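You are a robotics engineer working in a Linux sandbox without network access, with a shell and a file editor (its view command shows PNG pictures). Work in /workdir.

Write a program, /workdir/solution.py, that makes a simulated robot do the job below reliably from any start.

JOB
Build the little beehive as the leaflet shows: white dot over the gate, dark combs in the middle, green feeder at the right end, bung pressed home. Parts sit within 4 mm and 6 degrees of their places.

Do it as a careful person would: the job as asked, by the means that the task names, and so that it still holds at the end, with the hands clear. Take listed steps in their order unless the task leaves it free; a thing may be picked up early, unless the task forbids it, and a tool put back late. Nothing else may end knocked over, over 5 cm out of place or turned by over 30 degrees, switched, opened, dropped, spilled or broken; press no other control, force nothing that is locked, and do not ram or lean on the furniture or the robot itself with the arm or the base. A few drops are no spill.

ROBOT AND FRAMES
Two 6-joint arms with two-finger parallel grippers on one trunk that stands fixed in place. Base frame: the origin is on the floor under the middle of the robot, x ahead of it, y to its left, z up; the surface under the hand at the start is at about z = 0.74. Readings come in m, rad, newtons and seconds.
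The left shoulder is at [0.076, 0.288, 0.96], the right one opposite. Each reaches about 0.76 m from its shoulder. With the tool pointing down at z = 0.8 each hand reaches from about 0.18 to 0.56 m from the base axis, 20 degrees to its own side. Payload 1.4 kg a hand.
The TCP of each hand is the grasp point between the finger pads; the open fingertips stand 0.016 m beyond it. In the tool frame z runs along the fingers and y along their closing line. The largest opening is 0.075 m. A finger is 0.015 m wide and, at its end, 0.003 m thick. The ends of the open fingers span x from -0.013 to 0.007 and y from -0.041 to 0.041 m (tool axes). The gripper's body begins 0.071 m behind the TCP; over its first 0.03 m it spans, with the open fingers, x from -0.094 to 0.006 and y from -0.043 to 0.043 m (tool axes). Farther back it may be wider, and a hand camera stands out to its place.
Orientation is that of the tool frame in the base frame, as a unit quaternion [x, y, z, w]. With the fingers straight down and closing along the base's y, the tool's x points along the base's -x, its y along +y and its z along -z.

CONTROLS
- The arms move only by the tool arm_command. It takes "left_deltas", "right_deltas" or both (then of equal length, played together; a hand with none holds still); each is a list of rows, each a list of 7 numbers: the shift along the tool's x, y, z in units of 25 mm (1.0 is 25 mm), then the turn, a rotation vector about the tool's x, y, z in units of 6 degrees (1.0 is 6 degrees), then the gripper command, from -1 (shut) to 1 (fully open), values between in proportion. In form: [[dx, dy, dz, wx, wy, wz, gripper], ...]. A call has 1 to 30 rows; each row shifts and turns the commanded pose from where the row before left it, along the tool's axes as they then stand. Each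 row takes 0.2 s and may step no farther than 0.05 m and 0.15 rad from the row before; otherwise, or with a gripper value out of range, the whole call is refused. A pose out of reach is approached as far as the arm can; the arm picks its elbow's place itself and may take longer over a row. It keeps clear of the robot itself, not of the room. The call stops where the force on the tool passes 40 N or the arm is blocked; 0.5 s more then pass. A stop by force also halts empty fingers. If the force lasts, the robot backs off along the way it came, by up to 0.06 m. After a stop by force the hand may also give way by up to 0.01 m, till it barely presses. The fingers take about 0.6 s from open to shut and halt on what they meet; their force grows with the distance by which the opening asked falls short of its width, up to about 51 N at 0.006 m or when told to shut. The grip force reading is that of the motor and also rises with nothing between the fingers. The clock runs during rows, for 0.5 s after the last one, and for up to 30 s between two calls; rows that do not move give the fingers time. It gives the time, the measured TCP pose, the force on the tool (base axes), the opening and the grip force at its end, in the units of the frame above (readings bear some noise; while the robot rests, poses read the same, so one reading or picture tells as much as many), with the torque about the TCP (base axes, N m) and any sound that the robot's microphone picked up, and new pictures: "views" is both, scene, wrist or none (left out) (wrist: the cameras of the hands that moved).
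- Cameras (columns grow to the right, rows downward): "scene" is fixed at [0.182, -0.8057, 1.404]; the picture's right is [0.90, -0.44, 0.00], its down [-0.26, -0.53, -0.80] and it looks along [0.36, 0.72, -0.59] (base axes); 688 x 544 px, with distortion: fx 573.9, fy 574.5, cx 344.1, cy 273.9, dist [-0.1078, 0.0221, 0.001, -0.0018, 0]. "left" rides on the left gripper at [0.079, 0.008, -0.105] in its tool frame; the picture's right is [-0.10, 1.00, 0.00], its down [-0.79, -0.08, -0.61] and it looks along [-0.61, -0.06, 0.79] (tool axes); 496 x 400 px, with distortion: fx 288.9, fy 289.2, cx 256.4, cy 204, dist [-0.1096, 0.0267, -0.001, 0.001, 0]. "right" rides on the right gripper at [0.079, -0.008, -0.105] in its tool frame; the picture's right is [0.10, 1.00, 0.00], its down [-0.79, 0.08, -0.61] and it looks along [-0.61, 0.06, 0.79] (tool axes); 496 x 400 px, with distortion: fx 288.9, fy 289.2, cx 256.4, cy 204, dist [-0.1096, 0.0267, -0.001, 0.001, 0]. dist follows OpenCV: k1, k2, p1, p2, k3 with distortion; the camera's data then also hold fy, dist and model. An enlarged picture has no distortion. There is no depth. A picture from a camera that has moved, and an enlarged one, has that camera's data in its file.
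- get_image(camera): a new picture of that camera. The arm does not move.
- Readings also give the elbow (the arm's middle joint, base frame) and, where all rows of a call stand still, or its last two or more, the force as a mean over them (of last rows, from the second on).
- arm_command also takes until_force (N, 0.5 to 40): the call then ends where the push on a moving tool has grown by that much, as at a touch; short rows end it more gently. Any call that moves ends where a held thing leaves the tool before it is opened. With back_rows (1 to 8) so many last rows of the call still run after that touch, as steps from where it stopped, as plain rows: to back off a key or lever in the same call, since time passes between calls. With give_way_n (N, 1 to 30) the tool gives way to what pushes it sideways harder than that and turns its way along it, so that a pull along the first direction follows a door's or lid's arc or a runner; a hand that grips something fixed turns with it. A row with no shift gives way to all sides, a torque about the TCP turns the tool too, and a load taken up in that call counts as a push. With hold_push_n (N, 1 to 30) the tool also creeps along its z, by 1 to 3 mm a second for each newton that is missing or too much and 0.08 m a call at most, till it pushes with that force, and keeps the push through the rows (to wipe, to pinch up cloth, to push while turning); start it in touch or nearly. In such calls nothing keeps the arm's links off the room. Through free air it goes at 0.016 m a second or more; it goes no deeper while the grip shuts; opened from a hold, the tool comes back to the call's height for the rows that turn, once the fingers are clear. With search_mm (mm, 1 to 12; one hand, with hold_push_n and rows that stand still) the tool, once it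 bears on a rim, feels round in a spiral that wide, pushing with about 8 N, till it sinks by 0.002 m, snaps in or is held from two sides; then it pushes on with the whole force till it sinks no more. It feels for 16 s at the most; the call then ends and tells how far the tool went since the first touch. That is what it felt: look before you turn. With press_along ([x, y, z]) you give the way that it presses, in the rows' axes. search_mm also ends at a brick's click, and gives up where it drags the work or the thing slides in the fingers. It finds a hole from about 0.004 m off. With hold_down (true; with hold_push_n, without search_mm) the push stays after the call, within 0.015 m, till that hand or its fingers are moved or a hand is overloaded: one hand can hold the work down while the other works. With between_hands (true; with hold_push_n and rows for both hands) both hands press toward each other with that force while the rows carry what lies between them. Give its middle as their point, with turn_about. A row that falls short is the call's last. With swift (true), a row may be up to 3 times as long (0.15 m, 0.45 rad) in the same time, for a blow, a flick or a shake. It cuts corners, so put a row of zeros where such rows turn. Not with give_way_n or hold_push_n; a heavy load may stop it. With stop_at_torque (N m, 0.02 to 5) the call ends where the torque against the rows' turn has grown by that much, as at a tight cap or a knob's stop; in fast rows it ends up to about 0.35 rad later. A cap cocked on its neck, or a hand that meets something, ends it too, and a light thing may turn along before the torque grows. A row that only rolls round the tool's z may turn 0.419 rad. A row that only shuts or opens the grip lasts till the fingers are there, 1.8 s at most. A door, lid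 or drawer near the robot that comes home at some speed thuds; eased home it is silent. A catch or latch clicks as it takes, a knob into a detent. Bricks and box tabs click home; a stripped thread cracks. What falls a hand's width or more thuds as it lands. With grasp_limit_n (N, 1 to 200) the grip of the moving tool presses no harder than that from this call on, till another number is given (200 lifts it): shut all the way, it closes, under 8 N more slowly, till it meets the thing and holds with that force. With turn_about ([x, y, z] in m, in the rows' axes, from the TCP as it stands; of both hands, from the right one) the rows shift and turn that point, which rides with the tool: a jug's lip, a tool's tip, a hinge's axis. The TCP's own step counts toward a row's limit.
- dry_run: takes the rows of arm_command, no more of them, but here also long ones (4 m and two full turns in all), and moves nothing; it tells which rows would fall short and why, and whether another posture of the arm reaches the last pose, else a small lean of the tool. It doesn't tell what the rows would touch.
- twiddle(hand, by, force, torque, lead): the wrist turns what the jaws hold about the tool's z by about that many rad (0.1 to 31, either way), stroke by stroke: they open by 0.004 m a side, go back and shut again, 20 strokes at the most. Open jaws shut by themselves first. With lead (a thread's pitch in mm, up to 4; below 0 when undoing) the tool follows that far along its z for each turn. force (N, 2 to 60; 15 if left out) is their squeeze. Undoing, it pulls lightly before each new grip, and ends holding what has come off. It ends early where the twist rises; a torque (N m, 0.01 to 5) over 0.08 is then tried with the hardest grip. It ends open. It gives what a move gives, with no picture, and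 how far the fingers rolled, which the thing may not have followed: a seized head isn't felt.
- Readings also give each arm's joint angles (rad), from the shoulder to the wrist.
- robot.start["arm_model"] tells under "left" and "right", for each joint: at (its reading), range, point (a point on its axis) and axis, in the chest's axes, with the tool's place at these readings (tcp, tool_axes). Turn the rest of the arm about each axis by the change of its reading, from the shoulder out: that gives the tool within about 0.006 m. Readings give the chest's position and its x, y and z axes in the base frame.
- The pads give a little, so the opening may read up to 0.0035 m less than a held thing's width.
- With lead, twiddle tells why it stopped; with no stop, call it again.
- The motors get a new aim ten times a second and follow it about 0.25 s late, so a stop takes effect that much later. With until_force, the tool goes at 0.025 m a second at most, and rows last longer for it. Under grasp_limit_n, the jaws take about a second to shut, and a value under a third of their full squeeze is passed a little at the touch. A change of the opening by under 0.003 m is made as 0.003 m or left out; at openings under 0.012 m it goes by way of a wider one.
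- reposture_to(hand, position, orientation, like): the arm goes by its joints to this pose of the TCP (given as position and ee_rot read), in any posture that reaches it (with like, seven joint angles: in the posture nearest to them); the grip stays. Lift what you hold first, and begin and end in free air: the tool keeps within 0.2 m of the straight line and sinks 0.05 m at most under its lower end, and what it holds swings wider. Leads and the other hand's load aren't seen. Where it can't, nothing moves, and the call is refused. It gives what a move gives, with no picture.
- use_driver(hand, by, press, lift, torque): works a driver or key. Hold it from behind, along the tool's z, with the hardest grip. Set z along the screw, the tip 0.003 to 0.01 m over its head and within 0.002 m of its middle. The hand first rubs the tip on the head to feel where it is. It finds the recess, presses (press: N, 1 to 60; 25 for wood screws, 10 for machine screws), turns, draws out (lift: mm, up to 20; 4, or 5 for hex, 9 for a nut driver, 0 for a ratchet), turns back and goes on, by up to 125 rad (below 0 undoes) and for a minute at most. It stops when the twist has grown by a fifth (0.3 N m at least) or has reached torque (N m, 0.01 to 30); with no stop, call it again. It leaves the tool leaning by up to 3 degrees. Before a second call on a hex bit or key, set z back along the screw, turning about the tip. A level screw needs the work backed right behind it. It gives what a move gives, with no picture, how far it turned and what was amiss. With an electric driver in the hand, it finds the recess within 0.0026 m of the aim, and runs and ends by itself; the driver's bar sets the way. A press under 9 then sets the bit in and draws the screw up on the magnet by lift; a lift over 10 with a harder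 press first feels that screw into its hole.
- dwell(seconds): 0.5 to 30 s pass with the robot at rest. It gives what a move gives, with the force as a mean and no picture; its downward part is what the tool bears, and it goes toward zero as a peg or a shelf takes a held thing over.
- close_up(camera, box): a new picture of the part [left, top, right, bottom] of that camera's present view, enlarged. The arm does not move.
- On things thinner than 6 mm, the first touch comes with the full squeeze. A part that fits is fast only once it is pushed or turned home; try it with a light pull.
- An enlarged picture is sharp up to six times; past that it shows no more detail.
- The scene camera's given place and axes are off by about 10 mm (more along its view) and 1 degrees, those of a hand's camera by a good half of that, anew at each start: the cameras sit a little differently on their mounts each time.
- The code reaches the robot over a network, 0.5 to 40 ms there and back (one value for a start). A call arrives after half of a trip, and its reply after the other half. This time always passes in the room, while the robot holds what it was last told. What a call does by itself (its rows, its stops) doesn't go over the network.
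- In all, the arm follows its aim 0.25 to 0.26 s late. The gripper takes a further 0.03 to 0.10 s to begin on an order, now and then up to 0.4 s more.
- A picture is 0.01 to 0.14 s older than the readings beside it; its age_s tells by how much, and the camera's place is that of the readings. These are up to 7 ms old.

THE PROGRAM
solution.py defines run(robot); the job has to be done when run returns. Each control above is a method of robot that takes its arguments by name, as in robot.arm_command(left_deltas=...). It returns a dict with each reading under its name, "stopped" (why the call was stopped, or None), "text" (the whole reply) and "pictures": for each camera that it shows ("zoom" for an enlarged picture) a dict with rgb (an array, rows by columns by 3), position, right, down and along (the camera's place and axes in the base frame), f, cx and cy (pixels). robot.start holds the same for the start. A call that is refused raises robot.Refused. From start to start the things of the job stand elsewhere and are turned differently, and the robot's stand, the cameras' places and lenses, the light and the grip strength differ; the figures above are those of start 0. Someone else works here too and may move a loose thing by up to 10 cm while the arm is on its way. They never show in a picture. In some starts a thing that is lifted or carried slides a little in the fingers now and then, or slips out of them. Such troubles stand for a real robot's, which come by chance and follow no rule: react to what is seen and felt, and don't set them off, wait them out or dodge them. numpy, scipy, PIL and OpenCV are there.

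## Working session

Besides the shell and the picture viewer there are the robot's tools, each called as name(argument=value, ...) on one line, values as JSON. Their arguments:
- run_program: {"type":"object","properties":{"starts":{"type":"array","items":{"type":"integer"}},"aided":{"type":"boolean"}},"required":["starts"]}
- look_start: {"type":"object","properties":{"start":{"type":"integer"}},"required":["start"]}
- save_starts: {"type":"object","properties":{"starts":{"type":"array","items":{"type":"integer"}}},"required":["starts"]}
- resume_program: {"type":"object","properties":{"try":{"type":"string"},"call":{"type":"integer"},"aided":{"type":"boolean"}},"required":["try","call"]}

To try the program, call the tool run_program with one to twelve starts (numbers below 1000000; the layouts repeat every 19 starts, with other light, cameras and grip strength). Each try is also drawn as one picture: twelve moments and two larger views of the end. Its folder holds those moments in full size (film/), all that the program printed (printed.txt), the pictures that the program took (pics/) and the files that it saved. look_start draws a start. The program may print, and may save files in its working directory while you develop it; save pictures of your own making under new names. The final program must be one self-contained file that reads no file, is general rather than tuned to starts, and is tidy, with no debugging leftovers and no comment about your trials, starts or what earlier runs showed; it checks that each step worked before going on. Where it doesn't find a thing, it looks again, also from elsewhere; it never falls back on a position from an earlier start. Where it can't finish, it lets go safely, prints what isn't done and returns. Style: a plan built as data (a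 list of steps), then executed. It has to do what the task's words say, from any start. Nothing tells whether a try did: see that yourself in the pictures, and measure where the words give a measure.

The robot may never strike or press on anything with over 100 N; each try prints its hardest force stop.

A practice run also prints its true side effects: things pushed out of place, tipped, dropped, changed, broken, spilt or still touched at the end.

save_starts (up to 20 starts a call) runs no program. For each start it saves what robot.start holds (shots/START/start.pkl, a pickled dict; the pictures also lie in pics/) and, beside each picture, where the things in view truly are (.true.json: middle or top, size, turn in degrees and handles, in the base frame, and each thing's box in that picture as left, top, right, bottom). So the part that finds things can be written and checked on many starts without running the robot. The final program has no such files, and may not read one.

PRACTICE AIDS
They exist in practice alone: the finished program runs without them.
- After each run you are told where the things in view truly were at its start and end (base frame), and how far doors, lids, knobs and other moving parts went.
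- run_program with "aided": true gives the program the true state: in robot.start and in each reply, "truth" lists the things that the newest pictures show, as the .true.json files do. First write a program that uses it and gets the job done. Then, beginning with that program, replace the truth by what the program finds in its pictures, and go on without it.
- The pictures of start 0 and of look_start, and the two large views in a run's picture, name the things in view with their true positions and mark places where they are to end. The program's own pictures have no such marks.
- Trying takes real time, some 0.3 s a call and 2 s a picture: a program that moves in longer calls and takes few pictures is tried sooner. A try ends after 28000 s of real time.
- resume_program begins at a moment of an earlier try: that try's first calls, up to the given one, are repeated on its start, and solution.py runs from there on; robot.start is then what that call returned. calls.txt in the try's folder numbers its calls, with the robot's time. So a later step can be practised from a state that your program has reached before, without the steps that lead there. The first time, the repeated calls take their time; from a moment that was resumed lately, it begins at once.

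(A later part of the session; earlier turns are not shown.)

```bash
cd /workdir/dev; cat s7_cell.py
```

```text
from s6_plan import *  #dev
from scipy.optimize import linear_sum_assignment

# ---------------------------------------------------------------- knowing where things are

FLAT = spread((1, 1, 0.3), (0.05, 0.05, 1))
SCENE = spread((10, 10, 18), 1.2)
GLIMPSED = spread((9, 9, 6), (1, 1, 5))
TABLE_TOP = np.pad(pixels((0.3, -0.45), (0.9, 0.6), 0.05).reshape(-1, 2), ((0, 0), (0, 1))) + TABLE_Z * UP
FRAMES, FRAME_COUNTS = ("comb", "feeder", "foundation"), (2, 1, 3)
TOP_BAR = np.c_[np.zeros(9), np.linspace(-0.048, 0.048, 9), np.full(9, 0.0972)]
DOT = np.insert(np.r_[circle(0.011, 8)[1:], [(0, 0)]] + (0, 0.0654), 1, -0.0735, axis=1)
HALF_TURN = flat(0, 0, 0, math.pi)
SURE = 4.0
FIXTURES = ("rack", "gate block", "leaflet")


class Cell:
    """The robot with all that it knows of the table."""

    def __init__(self, robot):
        self.robot, self.belief, self.kinds = robot, Belief(), make_kinds()
        self.parts, self.lost, self.heard = [], [], ""
        self.arms = {hand: Arm(hand, robot, self.belief, self.on_reply) for hand in HANDS}
        self.scene = Body("scene", None, camera_pose(robot.start["pictures"]["scene"]))
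        self.belief.reset(self.scene, SCENE)
        self.overview = View(robot.start["pictures"]["scene"], self.scene)
        table = [block((250, 1150), (-650, 800), (600, 1000 * TABLE_Z), TABLE)]
        stand = [block((-100, 170), (-420, 420), (800, 925), BLACK), block((-90, 0), (-45, 45), (900, 1700), BLACK)]
        wall = [block((-300, 1200), (-800, -635), (0, 1150), ANY)]
        self.room = [Body("room", Shape(solids, 0.5), np.eye(4)) for solids in (table, stand, wall)]
        self.planner = Planner(self.arms, self.room, self.parts)
        self.watch(TABLE_TOP)
        for name in ("box", "roof", "leaflet", "rack", "floor", "crown board", "gate block", "bung"):
            self.expect(name, place=(*MIDDLE, TABLE_Z))
        for x in RACK_SLOTS:
            self.expect("frame", self.part("rack"), (x / 1000, 0, 0.009))
        self.expect("gate", self.part("gate block"), (0, 0, 0.006))

    def watch(self, points):
        """Has idle arms wait where they leave these points in sight."""
        self.parks = {hand: self.planner.parking(arm, self.scene.T[:3, 3], points) for hand, arm in self.arms.items()}

    def on_reply(self, reply):
        self.heard += str(reply.get("heard") or "")
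        for arm in self.arms.values():
            arm.read(reply)

    def note(self, *words):  #dev
        pass  #dev

    def part(self, name):
        return next(part for part in self.parts + self.lost if part.name == name)

    def group(self, part):
        """A part and all that rides on it."""
        return [part] + [other for other in self.parts + self.lost if part in other.line()[1:]]

    def doubt(self, part, cov):
        self.belief.fade(part, np.ones(6), cov)

    def robot_bodies(self):
        return [body for arm in self.arms.values() for body in arm.bodies()]

    def bodies(self):
        return self.parts + self.room[:1] + self.robot_bodies()

    def travel(self, arm, T, slide=False):
        q, margin = arm.joints_for(T)
        if margin < -0.02:
            raise Mishap("out of reach")
        arm.follow(self.planner.path(arm, np.clip(q, LOW + 0.02, HIGH - 0.02), slide), learn=not slide)

    def park(self, arm):
        if not arm.held and np.abs(arm.q - self.parks[arm.side]).max() > 0.15:
            arm.follow(self.planner.path(arm, self.parks[arm.side]))

    # ------------------------------------------------------------ looking

    def picture(self, camera, box=None):
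        reply = self.robot.get_image(camera=camera) if box is None else self.robot.close_up(camera=camera, box=box)
        return next(iter(reply["pictures"].values()))

    def hand_view(self, arm):
        return View(self.picture(arm.side), arm.camera)

    def scene_view(self, parts, border=0.0):
        """The scene camera's picture, enlarged round these parts."""
        around = np.vstack([apply(part.T, part.shape.corners) for part in parts])
        uv, size = self.overview.project(np.r_[around - border, around + border])[0], self.overview.size
        half = size / 2 * np.clip(((np.ptp(uv, axis=0) + 16) / size).max(), 0.17, 1.0)
        middle = np.clip((uv.min(0) + uv.max(0)) / 2, half, size - half)
        return View(self.picture("scene", [int(k) for k in np.r_[middle - half, middle + half]]), self.scene)

    def fit(self, views, shown=None, span=56):
        """Corrects what is known by these views; tells how well each part fits, leaving out those that do not."""
        shown = list(self.parts if shown is None else shown)
        while shown:
            fit = self.belief.fit(views, shown, self.bodies(), span)
            rated = {part: fit.quality(part) for part in shown}
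            bad = [part for part, (share, count, _) in rated.items()
                   if count >= 14 and share < 0.36 and fit.quality(part, creases=True)[0] < 0.55]
            self.note("fit", fit, views, rated, bad)  #dev
            if not bad:
                self.belief.absorb(fit)
                break
            fit.undo()
            shown = [part for part in shown if part not in bad]
        for part in shown:
            if part.name == "frame":
                self.weigh_colours(part, views)
            elif part.sureness < 3 * SURE:
                self.weigh_sides(part, views)
        return {part: rated[part][2] for part in shown}

    def glance(self, view, part, points, normal):
        """How plainly a view shows these points on a face of a part, and their tones."""
        P, eye = apply(part.T, points), view.camera.T[:3, 3]
        rays, (uv, z) = unit(P - eye), view.project(P)
        seen = view.inside(uv) & (z > 0.02) & (cast(eye, rays, self.bodies())[0] > np.linalg.norm(P - eye, axis=1) - 0.003)
        return seen * np.clip(-5 * rays @ part.T[:3, :3] @ normal - 0.5, 0, 1), tones(sample(view.soft, uv[None])[0])

    def weigh_colours(self, frame, views):
        """Gathers what the colour of a frame's top bar tells of its sort."""
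        for view in views:
            plain, tone = self.glance(view, frame, TOP_BAR, UP)
            dark, green = suits(tone, DARK), suits(tone, GREEN)
            frame.votes += np.array([dark, green, suits(tone, PINE) * (1 - dark) * (1 - green)]) @ plain
        frame.sureness = np.ptp(np.sort(frame.votes)[1:]) / 2

    def support(self, part, view):
        """How well a view bears out the way round that a part stands: by the box's dot, or by the floor's edges."""
        if part.name == "box":
            plain, tone = self.glance(view, part, DOT, (0, -1, 0))
            return plain @ (2 * suits(tone, WHITE) - suits(tone, BLUE))
        edges = Edges(view, part, self.bodies(), 4.0, 1500)
        if not edges.count:
            return 0.0
        edges.match(4)
        found = np.minimum(1.0, 2 * (edges.score * (np.abs(edges.place) < 1.8)).max(1))
        return 0.07 * (found - 0.45)[edges.lit].sum()

    def weigh_sides(self, part, views):
        """Compares a part's looks with those that it would have half a turn round, and keeps the likelier way."""
        ways, support = [part.local, part.local @ HALF_TURN], np.zeros(2)
        for k, part.local in enumerate(ways):
            support[k] = sum(self.support(part, view) for view in views)
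        part.sureness += support[0] - support[1]
        self.note("sides", part.name, support, part.sureness)  #dev
        part.local = ways[int(part.sureness < 0)]
        if part.sureness < 0:
            self.belief.fade(part, np.array([-1, -1, 1, -1, -1, 1]), 0.0)
            part.sureness *= -1

    @staticmethod
    def in_hand(arm, mm, deg):
        """The doubt about a held part's pose that comes from its shifting and turning between the fingers."""
        A = adjoint(inv(arm.held.local))
        return A @ spread(mm, deg) @ A.T

    def best_of(self, part, starts, cov, views):
        """Fits a part on trial from each start and leaves it where it fits best.

        Tells the share and the number of its edge points that were found there.
        """
        group, tried = self.group(part), []
        for part.local in starts:
            trial = Belief()
            trial.reset(part, cov)
            fit = trial.fit(views, group, group + [body for body in self.bodies() if body not in group])
            share, count, _ = fit.quality(creases=True)
            tried.append(((share * count + 2) / (count + 6), share * count, part.local))
        share, found, part.local = max(tried, key=lambda each: each[0] * (each[1] + 2))
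        self.note("best of", part.name, np.array([each[0] for each in tried]) * 10, round(found), twist(starts[0], part.local))  #dev
        return share, found

    def slack(self, part):
        """How far a part may have shifted unnoticed."""
        if isinstance(part.parent, Arm):
            return self.in_hand(part.parent, (10, 2, 10), (3, 7, 3))
        return spread((12, 12, 0.3), (0.05, 0.05, 6)) if part.parent is None else spread((9, 9, 6), (4, 4, 6))

    def round_about(self, part):
        """A part's pose, and those a step or two aside of it or of its last seat; a gate may also hang by one end."""
        if isinstance(part.parent, Arm):
            return [part.local]
        seat = next((local for parent, local in part.haunts[::-1] if parent and parent is part.parent), part.local)
        steps = [(x, 0, 0.002) for x in (-0.018, -0.009, 0.009, 0.018)] + [(0, y, 0.002) for y in (-0.009, 0.009)]
        hanging = [seat @ pose((0, 0, 0.009), ry(tilt)) for tilt in (-0.26, 0.26) if part.name == "gate"]
        return [part.local] + [seat @ pose(step) for step in steps] + hanging

    def has_shifted(self, part, views, swivels=()):
        """Moves a part to where it fits clearly better, if there is such a place near by."""
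        start = part.local
        starts = self.round_about(part) + [pose(R=ry(math.radians(angle))) @ start for angle in swivels]
        share_here, found_here = self.best_of(part, [start], 1e-3 * self.slack(part), views)
        share, found = self.best_of(part, starts, self.slack(part), views)
        if share > max(share_here + 0.08, 0.55 * (gap(start, part.local)[1] > 0.2)) and found > 1.15 * found_here + 2:
            return True
        part.local = start
        return False

    def doubt_brushed(self, part):
        """Doubts the places of the things that a heavy part stands so close to that it may have pushed them."""
        if part.kind.weight > 2:
            for other in self.planner.others(part):
                if other.name in FIXTURES and distances(apply(part.T, part.kind.skin), [other]).min() < 0.012:
                    self.doubt(other, 9 * FLAT)

    def look(self, arm, *focus):
        """Looks with a hand and, enlarged round the parts in focus, with the scene camera."""
        views = [self.hand_view(arm), self.scene_view(focus)]
        if arm.held:
            self.doubt(arm.held, self.in_hand(arm, 0.7, 0.7))
        self.doubt_brushed(focus[0])
        fitting = self.fit(views)
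        stacks = {part.line()[-1] for part in focus if part.parent in self.parts and fitting.get(part, 0.0) < 0.35}
        for base in stacks:
            self.doubt(base, 0.5 * self.slack(base))
        fitting, before = self.fit(views) if stacks else fitting, {part: part.local for part in focus}
        suspects = [part for part in focus if fitting.get(part, 0.0) < (0.75 if part.troubled else 0.45)]
        sandwiched = [part for part in suspects if part.parent in fitting and len(self.group(part)) > 1]
        astray = [part for part in suspects if part not in [*fitting, *sandwiched] or self.has_shifted(part, views)]
        if not astray:
            return
        for part in astray:
            if part is arm.held and part not in fitting:
                self.has_shifted(part, views, (-14, 14, -28, 28, -42, 42))
            self.doubt(part, self.slack(part) * (0.1 if part in fitting or part is arm.held else 1.0))
        fitting = self.fit(views, [part for part in self.parts if part in astray or part in fitting])
        for part in astray:
            if part not in fitting:
                part.local = before[part]
                raise Astray([each for each in part.line() if each in self.parts and each not in fitting][-1])

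    def inspect(self, part):
        """Has the free hands look from aside at a part that gave trouble."""
        part.troubled = True
        self.doubt(part, 0.1 * self.slack(part))
        for arm in self.arms.values():
            if not arm.held:
                self.park(self.arms[OTHER[arm.side]])
                with contextlib.suppress(Mishap):
                    self.travel(arm, self.planner.vantage(arm, part))
                self.look(arm, part)
                self.park(arm)

    # ------------------------------------------------------------ searching

    def expect(self, name, parent=None, place=(0, 0, 0)):
        """Adds a part that is still to be found."""
        part = Part(name, self.kinds[name], pose(place))
        part.parent, part.near = parent, (MIDDLE, REACH)
        self.lost.append(part)
        self.belief.reset(part, spread((1.5, 1.5, 0.5), (0.5, 0.5, 1)))
        return part

    def lose(self, part):
        """Counts a part, with all that rides on it, as not where it was."""
        if part.parent not in self.arms.values():
            part.haunts.append((part.parent, part.local))
        part.attach(None)
        part.near, group = (part.T[:2, 3], np.full(2, 0.25)), self.group(part)
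        self.lost += [each for each in group if each not in self.lost]
        self.parts[:] = [each for each in self.parts if each not in group]
        part.sureness = np.inf if np.isinf(part.sureness) else 0.0

    def glimpsed(self, part, camera):
        """The doubt about a part that stands on a line of sight, at a height that is as unsure as the camera is."""
        ray = apply(inv(part.T), camera.T[:3, 3]) - part.shape.centre
        along = np.diag([0.0, 0, 0, 1, 1, 0])
        along[:3, 2] = ray / ray[2]
        J = along @ self.belief.sway(camera, part.T)
        return GLIMPSED + J @ self.belief.P @ J.T

    def plant(self, part, camera):
        """Stands a part on the table; where it seemed to hover or lean, the camera is mostly to blame."""
        seen, level = inv(camera.T) @ part.T, flat(*part.T[:2, 3], TABLE_Z, yaw_of(part.T))
        self.belief.lean(self.belief.sway(camera, part.T)[2:5], twist(part.T, level)[2:5], GLIMPSED[2:5, 2:5])
        eye, middle = camera.T[:3, 3], apply(camera.T @ seen, part.shape.centre)
        middle += (eye - middle) * (TABLE_Z + part.shape.centre[2] - middle[2]) / (eye - middle)[2]
        part.T = flat(*middle, yaw_of(camera.T @ seen)) @ pose(-part.shape.centre)

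    def spot(self, part, colours):
        """Seeks a lost part in one view, where it has been and where its colours are; its edges must fit too."""
        group, last = self.group(part), part.T
        colours.explain(self.parts)
        options = [(parent, local) for parent, local in part.haunts[:-3:-1] if parent not in self.lost]
        options += [(None, T) for _, T in colours.candidates(group, pose(TABLE_Z * UP), part.kind.turns, *part.near)]
        for part.parent, part.local in options:
            score, seen = colours.score(group)
            self.note("candidate", part, score, seen)  #dev
            if part.parent is None and (score < 0.2 or seen < 0.45):
                continue
            view = self.scene_view(group, 0.012) if colours.view.camera is self.scene else colours.view
            ways = self.round_about(part) if part.parent else [part.local]
            ways += [part.local @ HALF_TURN] * (part.sureness < SURE)
            share, _ = self.best_of(part, ways, spread(7, 6) if part.parent else self.glimpsed(part, view.camera), [view])
            self.note("tried", part, colours.score(group)[0], share)  #dev
            if share > 0.45 and colours.score(group)[0] + share > (0.8 if part.name == "leaflet" or part.parent else 1.1):
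                if part.parent is None:
                    self.plant(part, view.camera)
                self.belief.reset(part, spread(4, 3) if part.parent else spread((100, 100, 0.3), (0.05, 0.05, 10)))
                self.lost[:] = [each for each in self.lost if each not in group]
                self.parts += group
                self.fit([view], group, 14)
                return
        part.parent, part.local = None, last

    def name_frames(self):
        """Shares out the names among the frames in the rack by the colours that they have shown."""
        frames, sorts = [part for part in self.parts if part.name == "frame"], np.repeat(range(3), FRAME_COUNTS)
        shares = np.array([frame.votes / (frame.votes.sum() + 2) for frame in frames])
        for frame, sort in zip(frames, sorts[linear_sum_assignment(shares[:, sorts], maximize=True)[1]]):
            frame.name, frame.kind, frame.sureness = FRAMES[sort], self.kinds[FRAMES[sort]], np.inf
            frame.shape = frame.kind.shape
        self.note("frames", *[f"{frame.name[:3]}{frame.votes.round()}" for frame in frames])  #dev

    def study(self, view):
        """Corrects what is known by a view, and seeks the lost parts in it."""
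        self.fit([view])
        colours, tried = None, []
        while roots := [part for part in self.lost if part.parent is None and part not in tried]:
            if colours is None or gap(colours.stance, view.camera.T)[1] > 0.008:
                colours, tried = Colours(view, self.robot_bodies() + self.room[1:2]), []
            tried.append(roots[0])
            self.spot(roots[0], colours)

    def look_out(self, hand, azimuth, reach, lean):
        """Takes a hand high over the table and studies what it sees from there."""
        arm, azimuth = self.arms[hand], SIDE[hand] * math.radians(azimuth)
        at = shoulder(hand) + [reach * math.cos(azimuth), reach * math.sin(azimuth), 0.03]
        self.park(self.arms[OTHER[hand]])
        self.travel(arm, pose(at, tool_axes(1.3 * azimuth, math.radians(lean))))
        self.study(self.hand_view(arm))

    def unknown(self):
        return self.lost + [part for part in self.parts if part.sureness < SURE]

    def search(self):
        """Looks from above and then from ever more places, till all parts are found and known for sure."""
        if not self.unknown():
            return
        for arm in self.arms.values():
            self.park(arm)
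        self.study(View(self.picture("scene"), self.scene))
        places = [(hand, azimuth, reach, lean) for hand in HANDS for azimuth in (35, 10, -20, -45)
                  for reach, lean in ((0.38, 20), (0.28, 0)) if not self.arms[hand].held]

        def aside(hand, azimuth, reach, lean):
            aim = shoulder(hand) + (reach + 0.03 + 0.007 * lean) * rz(SIDE[hand] * math.radians(azimuth))[:, 0]
            return np.linalg.norm(aim[:2] - self.unknown()[0].line()[-1].T[:2, 3])

        while self.unknown() and places:
            places.sort(key=lambda place: aside(*place))
            with contextlib.suppress(Mishap):
                self.look_out(*places.pop(0))

    def calibrate(self):
        """Learns how far off the cameras and arms are, doubting anew what was learnt while few things were known."""
        self.doubt(self.scene, SCENE)
        for part in self.parts:
            self.doubt(part, spread((8, 8, 0.1), (0, 0, 2)) * (0.01 if part.parent else 1.0))
        for arm in self.arms.values():
            self.belief.reset(arm, arm.unknown)
            self.park(arm)
        self.overview = View(self.picture("scene"), self.scene)
        self.fit([self.overview, self.scene_view([part for part in self.parts if part.name != "leaflet"])], span=14)
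        for hand in HANDS:
            for azimuth in (10, -20, -45):
                with contextlib.suppress(Mishap):
                    self.look_out(hand, azimuth, 0.38, 20)
```

```bash
cd /workdir/dev; cat s8_job.py
```

```text
from s7_cell import *  #dev

# ---------------------------------------------------------------- the job


class Mouth:
    """A tight spot, met `height` above the seat by the part's section at `level`. All in mm."""

    def __init__(self, height, within, level=0, aside=(0, 0)):
        self.height, self.within, self.key = height / 1000, within, pose((0, 0, level / 1000))
        tight, wide = 1.5 * np.eye(2)[np.argsort(within)]
        self.aims = (np.array([0 * tight, 0 * tight, tight, -tight, wide, -wide]) + aside) / 1000


class Step:
    """Put a part of this name on the one named `on`, at this place (mm), by way of these tight spots.

    A part that is `guided` is set down with a light push, and one that `snaps` is then pressed home.
    One that `covers` shuts in those before it.
    """

    def __init__(self, name, on=None, place=(0, 0, 0), mouths=(), guided=True, snaps=False, covers=False):
        self.name, self.on, self.place, self.mouths = name, on, pose(np.array(place) / 1000), mouths
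        self.guided, self.snaps, self.covers = guided, snaps, covers
        self.play = spread((0.6, 0.6, 2.5), (1.5, 1.5, 0.6)) if guided else spread((2.5, 2.5, 0.7), (0.4, 0.4, 1.5))
        self.part, self.rounds, self.failures, self.accepted = None, 0, 0, False
        self.tries, self.aim_off = 0, np.zeros(3)  # how often it was set down; what that showed the aim to be off by


def slot(name, k):
    return Step(name, "box", (34 * (k - 3.5), 0, 11.3), [Mouth(86, (2.0, 1.5)), Mouth(13.5, (1.5, 0.5), level=85)])


def leaflet_steps():
    return [Step("floor"),
            Step("gate", "floor", (0, -68, 18.5), [Mouth(17.5, (0.6, 1.0))]),
            Step("box", "floor", (0, 17.3, 17.7), [Mouth(18, (1.2, 0.8), aside=(0, 1.7))], covers=True),
            slot("comb", 3), slot("comb", 4),
            slot("foundation", 1), slot("foundation", 2), slot("foundation", 5),
            slot("feeder", 6),
            Step("crown board", "box", (0, 0, 110), [Mouth(0, (0.8, 0.8))], guided=False, covers=True),
            Step("bung", "crown board", (0, 0, 10.5), [Mouth(14, (0.8, 0.8))], snaps=True),
            Step("roof", "box", (0, 0, 98), [Mouth(21, (1.2, 1.2)), Mouth(0, (0.8, 0.8))], guided=False, covers=True)]


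HOVER = 0.007
LOOSE = (3, 3, 5, 2.5, 2.5, 2.5)
FINGERTIP = pose((0.0069, 0, 0.016))
PUSHES = (19, 21, 23, 25, 27, 29)
SEATED = np.array([0.0012, 0.0012, 0.0002, 0.002, 0.002, 0.012])  # the play of a guided part that has gone home
MOST_ROUNDS = 12


class Builder(Cell):
    """Carries out the steps."""

    def __init__(self, robot, steps):
        super().__init__(robot)
        self.steps, self.site, self.sliding, self.grasp, self.taken = steps, None, False, None, None

    def holder(self):
        return next((arm for arm in self.arms.values() if arm.held), None)

    def check_grip(self, arm):
        if arm.gap < 0.003:
            raise Mishap(f"the {arm.held.name} slipped out")

    def carry(self, arm, T):
        """Takes the held part to a pose."""
        self.travel(arm, T @ inv(arm.held.local), self.sliding)
        self.check_grip(arm)

    # ------------------------------------------------------------ taking and leaving

    def close_on(self, arm, part, g, G):
        """Goes down over a grasp and shuts the fingers."""
        arm.settle(raised(part.T @ G, 0.04), LOOSE, tries=3)
        arm.glide(part.T @ G)
        miss = arm.settle(part.T @ G, (2.5, 1.5, 1.8, 2, 2, 2), tries=5)
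        self.note("at grasp", miss_of(arm.T, part.T @ G))  #dev
        if miss > 3:
            raise Mishap(f"the fingers did not get to the {part.name}")
        arm.grip(0.0)
        self.note("gap", arm.gap)  #dev
        if not -0.005 < arm.gap - part.kind.width[g] < 0.006:
            self.doubt(part, spread(4, 3))
            raise Mishap(f"the fingers missed the {part.name}")

    def hold(self, arm, part, g):
        """Counts a part as held, and as centred between the fingers."""
        if part.parent not in self.arms.values():
            part.haunts.append((part.parent, part.local))
        part.attach(arm)
        part.local = shifted(part.local, (0, -(part.local @ part.kind.G[g])[1, 3], 0))
        arm.held, self.taken = part, inv(part.kind.G[g])
        self.belief.reset(part, self.in_hand(arm, (2.5, 0.8, 2.5), 2.5))
        arm.unsettle(spread(1.5, 0.4))

    def take(self, part, hand, g, skew):
        arm, kind, support = self.arms[hand], part.kind, part.parent
        self.park(self.arms[OTHER[hand]])
        G = kind.skewed(skew)[g]
        self.grasp, arm.opening = (part, hand, g), OPEN if skew else kind.opening[g]
        self.travel(arm, raised(part.T @ G, 0.04))
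        self.look(arm, part)
        self.close_on(arm, part, g, G)
        self.hold(arm, part, g)
        self.sliding = kind.slide[g]
        if skew:
            self.check_swing(arm, part, g)
        if support is not None:
            self.doubt(support.line()[-1], FLAT)
        if not self.sliding:
            arm.servo.bear(kind.weight)
            arm.glide(raised(arm.T, self.planner.headroom(arm, arm.T, kind.rise)))
            self.check_grip(arm)
            self.look(arm, part)

    def check_swing(self, arm, part, g):
        """Sees where a part that the fingers have swung round sits in them; held by its very end, it is drawn back and left."""
        part.local = inv(part.kind.G[g])
        station = part.T
        self.doubt(part, spread((14, 1, 2), (0, 0, 8)))
        arm.relax(arm.q)
        self.look(arm, part)
        if abs(inv(part.local)[0, 3]) > part.kind.G[:, 0, 3].max() + 0.005:
            self.sliding, self.grasp = True, None
            arm.glide(shifted(arm.T, (station - part.T)[:3, 3] * (1, 1, 0)), 0.005, learn=False)
            self.leave(arm, station)
            raise Mishap(f"the {part.name} has to be taken anew")

    def let_go(self, arm, q, play, support=None):
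        part = arm.held
        arm.relax(q)
        self.check_grip(arm)
        arm.grip(min(arm.gap + play, OPEN))
        part.attach(support)
        arm.held, self.sliding = None, False
        if support is None:
            part.T = flat(*part.T[:2, 3], TABLE_Z, yaw_of(part.T))
        self.belief.reset(part, 16 * FLAT if support is None else spread(3, 2))
        arm.unsettle(spread(1.5, 0.4))

    def back_off(self, arm):
        """Draws the hand up and, at the end of the arm's reach, a little inward."""
        inward = unit((shoulder(arm.side) - arm.T[:3, 3]) * (1, 1, 0))
        for way in [height * UP for height in (0.045, 0.03)] + [0.03 * UP + back * inward for back in (0.004, 0.008, 0.015)]:
            if arm.joints_for(shifted(arm.T, way))[1] > -0.02:
                return arm.glide(shifted(arm.T, way), learn=False)

    def pass_over(self, part, station, hand, g):
        giver, arm, kind = self.holder(), self.arms[hand], part.kind
        self.park(arm)
        self.carry(giver, station)
        giver.settle(station, (6, 6, 6, 2, 2, 3), part.local, tries=3)
        self.look(giver, part)
        self.grasp, arm.opening = (part, hand, g), kind.opening[g]
        self.travel(arm, raised(part.T @ kind.G[g], 0.04))
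        self.look(arm, part)
        self.close_on(arm, part, g, kind.G[g])
        giver.held = None
        self.hold(arm, part, g)
        giver.relax(giver.q)
        arm.relax(arm.q, kind.weight)
        giver.grip(kind.opening[g] + 0.01)
        self.back_off(giver)
        self.park(giver)
        self.check_grip(arm)
        self.look(arm, part)

    def set_down(self, part, station):
        """Puts the held part on the table."""
        arm = self.holder()
        self.carry(arm, raised(station, 0.002 if self.sliding else 0.025))
        self.look(arm, part)
        if self.sliding:
            arm.settle(station, (4, 4, 9, 5, 5, 1.5), part.local, tries=3)
        else:
            arm.settle(raised(station, 0.02), (4, 4, 6, 1.5, 1.5, 2), part.local, tries=4)
        self.leave(arm, station)

    def leave(self, arm, station):
        """Lowers the held part to a place just beneath it, and lets go."""
        part = arm.held
        if not self.sliding:
            arm.glide(raised(station, -0.004) @ inv(part.local), 0.006, learn=False)
        self.let_go(arm, arm.q, 0.02)
        self.back_off(arm)
        self.look(arm, part)

    def lay_down(self, arm):
        """Puts down a part that cannot be carried on; one that hangs askew swings level as it lands."""
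        arm.held.local = self.taken
        station = self.planner.refuge(arm)
        self.carry(arm, raised(station, 0.025))
        self.leave(arm, station)

    # ------------------------------------------------------------ fitting parts together

    def enter(self, part, support, place, mouth):
        """Aims the held part at a tight spot by sight, and dips it in."""
        arm = self.holder()

        def height():
            return (part.T @ mouth.key - support.T @ place @ mouth.key)[2, 3] - mouth.height

        for aim in mouth.aims:
            entry = shifted(place, np.r_[aim, mouth.height])
            if abs(height() - HOVER) > 0.005:
                arm.glide(support.T @ raised(entry, HOVER + 0.001) @ inv(part.local), 0.008, learn=False)
            for _ in range(3):
                self.look(arm, part, support)
                before = arm.q
                off = arm.settle(support.T @ entry @ mouth.key, mouth.within + (3, 1.1, 1.1, 0.7), part.local @ mouth.key, hover=HOVER)
                self.note("aimed", np.array([off]), twist(support.T @ entry @ mouth.key, part.T @ mouth.key), part, support)  #dev
                if np.abs(arm.q - before).max() < 0.025 and off < 1.5:
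                    break
            if off > 3:
                raise Mishap(f"the {part.name} cannot be brought over its place")
            q, above = arm.q, height()
            for depth in (0.008, 0.017):
                deep_enough = min(-0.0065, height() - 0.003)
                arm.dip(q, part.local @ mouth.key, above + depth)
                self.check_grip(arm)
                self.note("dipped", twist(support.T @ entry @ mouth.key, part.T @ mouth.key), part, support)  #dev
                if height() < deep_enough if mouth.height else 0.003 - depth < height() < 0.006:
                    return
        raise Mishap(f"the {part.name} does not go in")

    def seat(self, part, step, support, place):
        """Brings the held part over its place, passes it through the tight spots, and sets it down."""
        arm = self.holder()
        over = raised(place, self.planner.headroom(arm, support.T @ place @ inv(part.local), part.kind.rise + 0.006))
        self.carry(arm, support.T @ over)
        part.haunts.append((support, place))
        if part.kind.rise > step.mouths[0].height + 0.015:
            self.look(arm, part, support)
            arm.settle(support.T @ over, (3, 3, 6, 1.5, 1.5, 1.5), part.local, tries=3)
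        for mouth in step.mouths:
            self.enter(part, support, shifted(place, -step.aim_off), mouth)
        q = arm.q
        if step.guided:
            arm.glide(support.T @ place @ inv(part.local), 0.005, learn=False)
            q = arm.joints_for(support.T @ place @ inv(part.local))[0]
            self.note("down", twist(support.T @ place, part.T), part, support)  #dev
            arm.press(2.0, q)
            self.note("pressed", twist(support.T @ place, part.T), part, support)  #dev
        self.doubt(support.line()[-1], FLAT)
        self.let_go(arm, q, 0.008, support)
        part.local = place @ nudge(step.play @ np.linalg.solve(step.play + spread(1.5, 0.8), twist(place, part.local)))
        self.belief.reset(part, step.play)
        step.tries, step.accepted = step.tries + 1, False
        self.back_off(arm)
        self.look(arm, part, support)
        self.note("left", twist(support.T @ place, part.T), part, support)  #dev
        if not step.guided:
            step.aim_off = np.clip(step.aim_off + 0.6 * (part.local - place)[:3, 3] * (1, 1, 0), -0.002, 0.002)
        elif self.placed(step) and not step.snaps:
            part.local = place @ nudge(np.clip(twist(place, part.local), -SEATED, SEATED))
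            self.belief.reset(part, np.diag((SEATED / 2 + 0.0002) ** 2))

    def press_home(self, part):
        """Presses on a part's top with the shut fingertips, harder at each call, and listens for its snap."""
        cost = self.planner.picking(part, part.T[None])[0]
        h, g = np.unravel_index(cost.argmin(), cost.shape)
        arm = self.arms[HANDS[h]]
        self.park(self.arms[OTHER[arm.side]])
        self.grasp, arm.opening = (part, arm.side, g), 0.0
        touch = pose(part.shape.hi[2] * UP, part.kind.G[g, :3, :3]) @ pose((0.002, 0, 0))
        self.travel(arm, raised(part.T @ touch @ inv(FINGERTIP), 0.015))
        self.look(arm, part, part.parent)
        off = arm.settle(part.T @ touch, (2, 2, 3, 4, 4, 4), FINGERTIP, hover=HOVER)
        self.note("over", off, miss_of(arm.T @ FINGERTIP, part.T @ touch))  #dev
        if off > 2:
            raise Mishap(f"the fingers did not get to the {part.name}")
        arm.dip(arm.q, FINGERTIP, (arm.T @ FINGERTIP - part.T @ touch)[2, 3] + 0.006)
        q, self.heard = arm.q, ""
        self.note("touch", miss_of(arm.T @ FINGERTIP, part.T @ touch), part, part.parent)  #dev
        try:
            arm.push(PUSHES[part.pushes], q)
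        finally:
            part.pushes += 1
            part.snapped = "snap" in self.heard or part.pushes == len(PUSHES)
        self.note("push", miss_of(arm.T @ FINGERTIP, part.T @ touch), part, part.parent)  #dev
        arm.relax(q)
        self.doubt(part.parent, 4 * FLAT)
        self.back_off(arm)
        self.look(arm, part, part.parent)

    # ------------------------------------------------------------ working through the steps

    def prepare(self):
        """Gets to know the cameras and the table, and gives each step its part."""
        self.lost.clear()
        self.calibrate()
        self.name_frames()
        self.note("calibrated")  #dev
        self.planner.map_table(Colours(self.overview, []).table)
        pool = list(self.parts)
        for step in self.steps:
            step.part = next(part for part in pool if part.name == step.name)
            pool.remove(step.part)

    def choose_site(self, leeway):
        places = {None: np.eye(4)}
        jobs = []
        for step in self.steps:
            places[step.name] = places[step.on] @ step.place
            if step.on is None or not self.placed(step):
                jobs.append((step.part, places[step.name]))
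        self.site = self.planner.site(jobs, leeway)
        self.note("site", self.site[:2, 3] * 1000, math.degrees(yaw_of(self.site)), self.planner.detail)  #dev
        self.watch(np.r_[TABLE_TOP, apply(self.site, self.kinds["box"].skin * (1, 1, 1.8))])

    def goal(self, step):
        return self.site if step.on is None else self.part(step.on).T @ step.place

    def placed(self, step):
        part = step.part
        if part not in self.parts or part.parent in self.arms.values():
            return False
        if step.on is None:
            return self.part("box").parent is part or (self.site is not None and np.less(gap(self.site, part.T), (0.007, 0.04)).all())
        off = min((twist(goal, part.T) for goal in part.kind.copies(self.goal(step))), key=lambda off: abs(off[5]))
        aside = 0.006 if step.guided else min(0.0017 + 0.0004 * step.tries + 0.001 * step.accepted, 0.0035)
        step.accepted = (np.hypot(*off[:2]) < aside and -0.006 < off[2] < 0.0033 and np.hypot(*off[3:5]) < math.radians(3)
                         and (part.kind.round or abs(off[5]) < math.radians(4)))
        return step.accepted

    def done(self, step):
        return self.placed(step) and (step.part.snapped or not step.snaps)

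    def beyond_help(self, step):
        """Whether a part that sits on its support is best left as it is."""
        part = step.part
        loaded = part.name == "box" and len(self.group(part)) > 1
        return step.on is not None and part.parent is self.part(step.on) and (loaded or step.rounds >= MOST_ROUNDS)

    def due(self):
        """The step to work on: that of the part in hand, or else the first one that is open and not shut in."""
        over = [self.done(step) or self.beyond_help(step) for step in self.steps]
        first = max([k for k, step in enumerate(self.steps) if step.covers and over[k]], default=0)
        open_steps = [step for k, step in enumerate(self.steps) if k >= first and not over[k]]
        return next(iter([step for step in self.steps if step.part.parent in self.arms.values()] + open_steps), None)

    def advance(self, step):
        """Plans a part's way to its place, and carries it out up to where the part is next put down."""
        part = step.part
        if step.snaps and self.placed(step):
            return self.press_home(part)
        if step.on is None:
            self.choose_site(2 * step.rounds)
        elif step.tries or step.failures:
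            self.inspect(part)
        if self.placed(step):
            return None
        moves = self.planner.route(part, self.goal(step), self.holder() is not None and step.failures % 3 == 2)
        self.note("route", part, moves)  #dev
        if moves is None and self.holder():
            return self.lay_down(self.holder())
        if moves is None:
            raise Mishap(f"the {part.name} is out of reach")
        for move in moves:
            if move[0] == "take":
                self.take(part, *move[1:])
                if move[3] and not self.sliding and part.kind.nearest(inv(part.local)) != move[2]:
                    return None
            elif move[0] == "pass":
                self.pass_over(part, *move[1:])
            elif move is moves[-1] and step.on is not None:
                support = self.part(step.on)
                places = part.kind.copies(step.place)
                return self.seat(part, step, support, min(places, key=lambda place: gap(support.T @ place, move[1])[1]))
            else:
                self.site = self.site if step.on else None
                return self.set_down(part, move[1])

    def recover(self, mishap):
        """Gets the hands clear after a mishap, and notes what has to be sought."""
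        if self.grasp and not isinstance(mishap, Astray):
            self.planner.shun(*self.grasp)
        self.grasp = None
        for arm in sorted(self.arms.values(), key=lambda arm: arm.held is not None):
            part = arm.held
            if part and arm.gap < 0.003:
                self.lose(part)
                arm.held, self.sliding = None, False
                arm.servo.bear(0.0)
            elif part and self.sliding:
                self.let_go(arm, arm.q, 0.02)
            if not arm.held and not arm.opening:
                arm.grip(min(max(arm.gap, 0.016) + 0.014, OPEN))
            for _ in range(3):
                if self.planner.clearance(arm) < 0.012:
                    self.back_off(arm)
        if isinstance(mishap, Astray) and mishap.part in self.parts and mishap.part.parent not in self.arms.values():
            self.lose(mishap.part)

    def build(self):
        """Works on till all steps are done or one has failed too often."""
        mishap, step, setbacks = None, None, 0
        while setbacks < 40:
            try:
                if mishap:
                    self.recover(mishap)
                mishap = None
                self.search()
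                if any(part.name != "leaflet" for part in self.lost):
                    return
                if self.steps[0].part is None:
                    self.prepare()
                step = self.due()
                if step is None or step.rounds >= MOST_ROUNDS:
                    return
                step.rounds += 1
                self.keep()  #dev
                self.advance(step)
            except (Mishap, self.robot.Refused) as error:
                self.note("MISHAP", error)  #dev
                mishap, setbacks = error, setbacks + 1
                if step:
                    step.failures += 1

    def keep(self):  #dev
        pass  #dev

    def finish(self):
        """Puts down what is still held, draws the hands back, and tells what is not done."""
        for attempt in range(5):
            try:
                arm = self.holder()
                if arm and attempt < 2:
                    self.lay_down(arm)
                elif arm:
                    self.leave(arm, self.planner.landing(arm.held))
                for arm in self.arms.values():
                    self.park(arm)
                break
            except (Mishap, self.robot.Refused) as error:
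                with contextlib.suppress(Mishap, self.robot.Refused):
                    self.recover(error)
        for part in self.lost:
            print(f"Not found: the {part.name}")
        undone = [step.name for step in self.steps if not self.done(step)]
        print("Not done: " + ", ".join(undone) if undone else "The beehive is built.")


def run(robot):
    builder = Builder(robot, leaflet_steps())
    builder.build()
    builder.finish()
```

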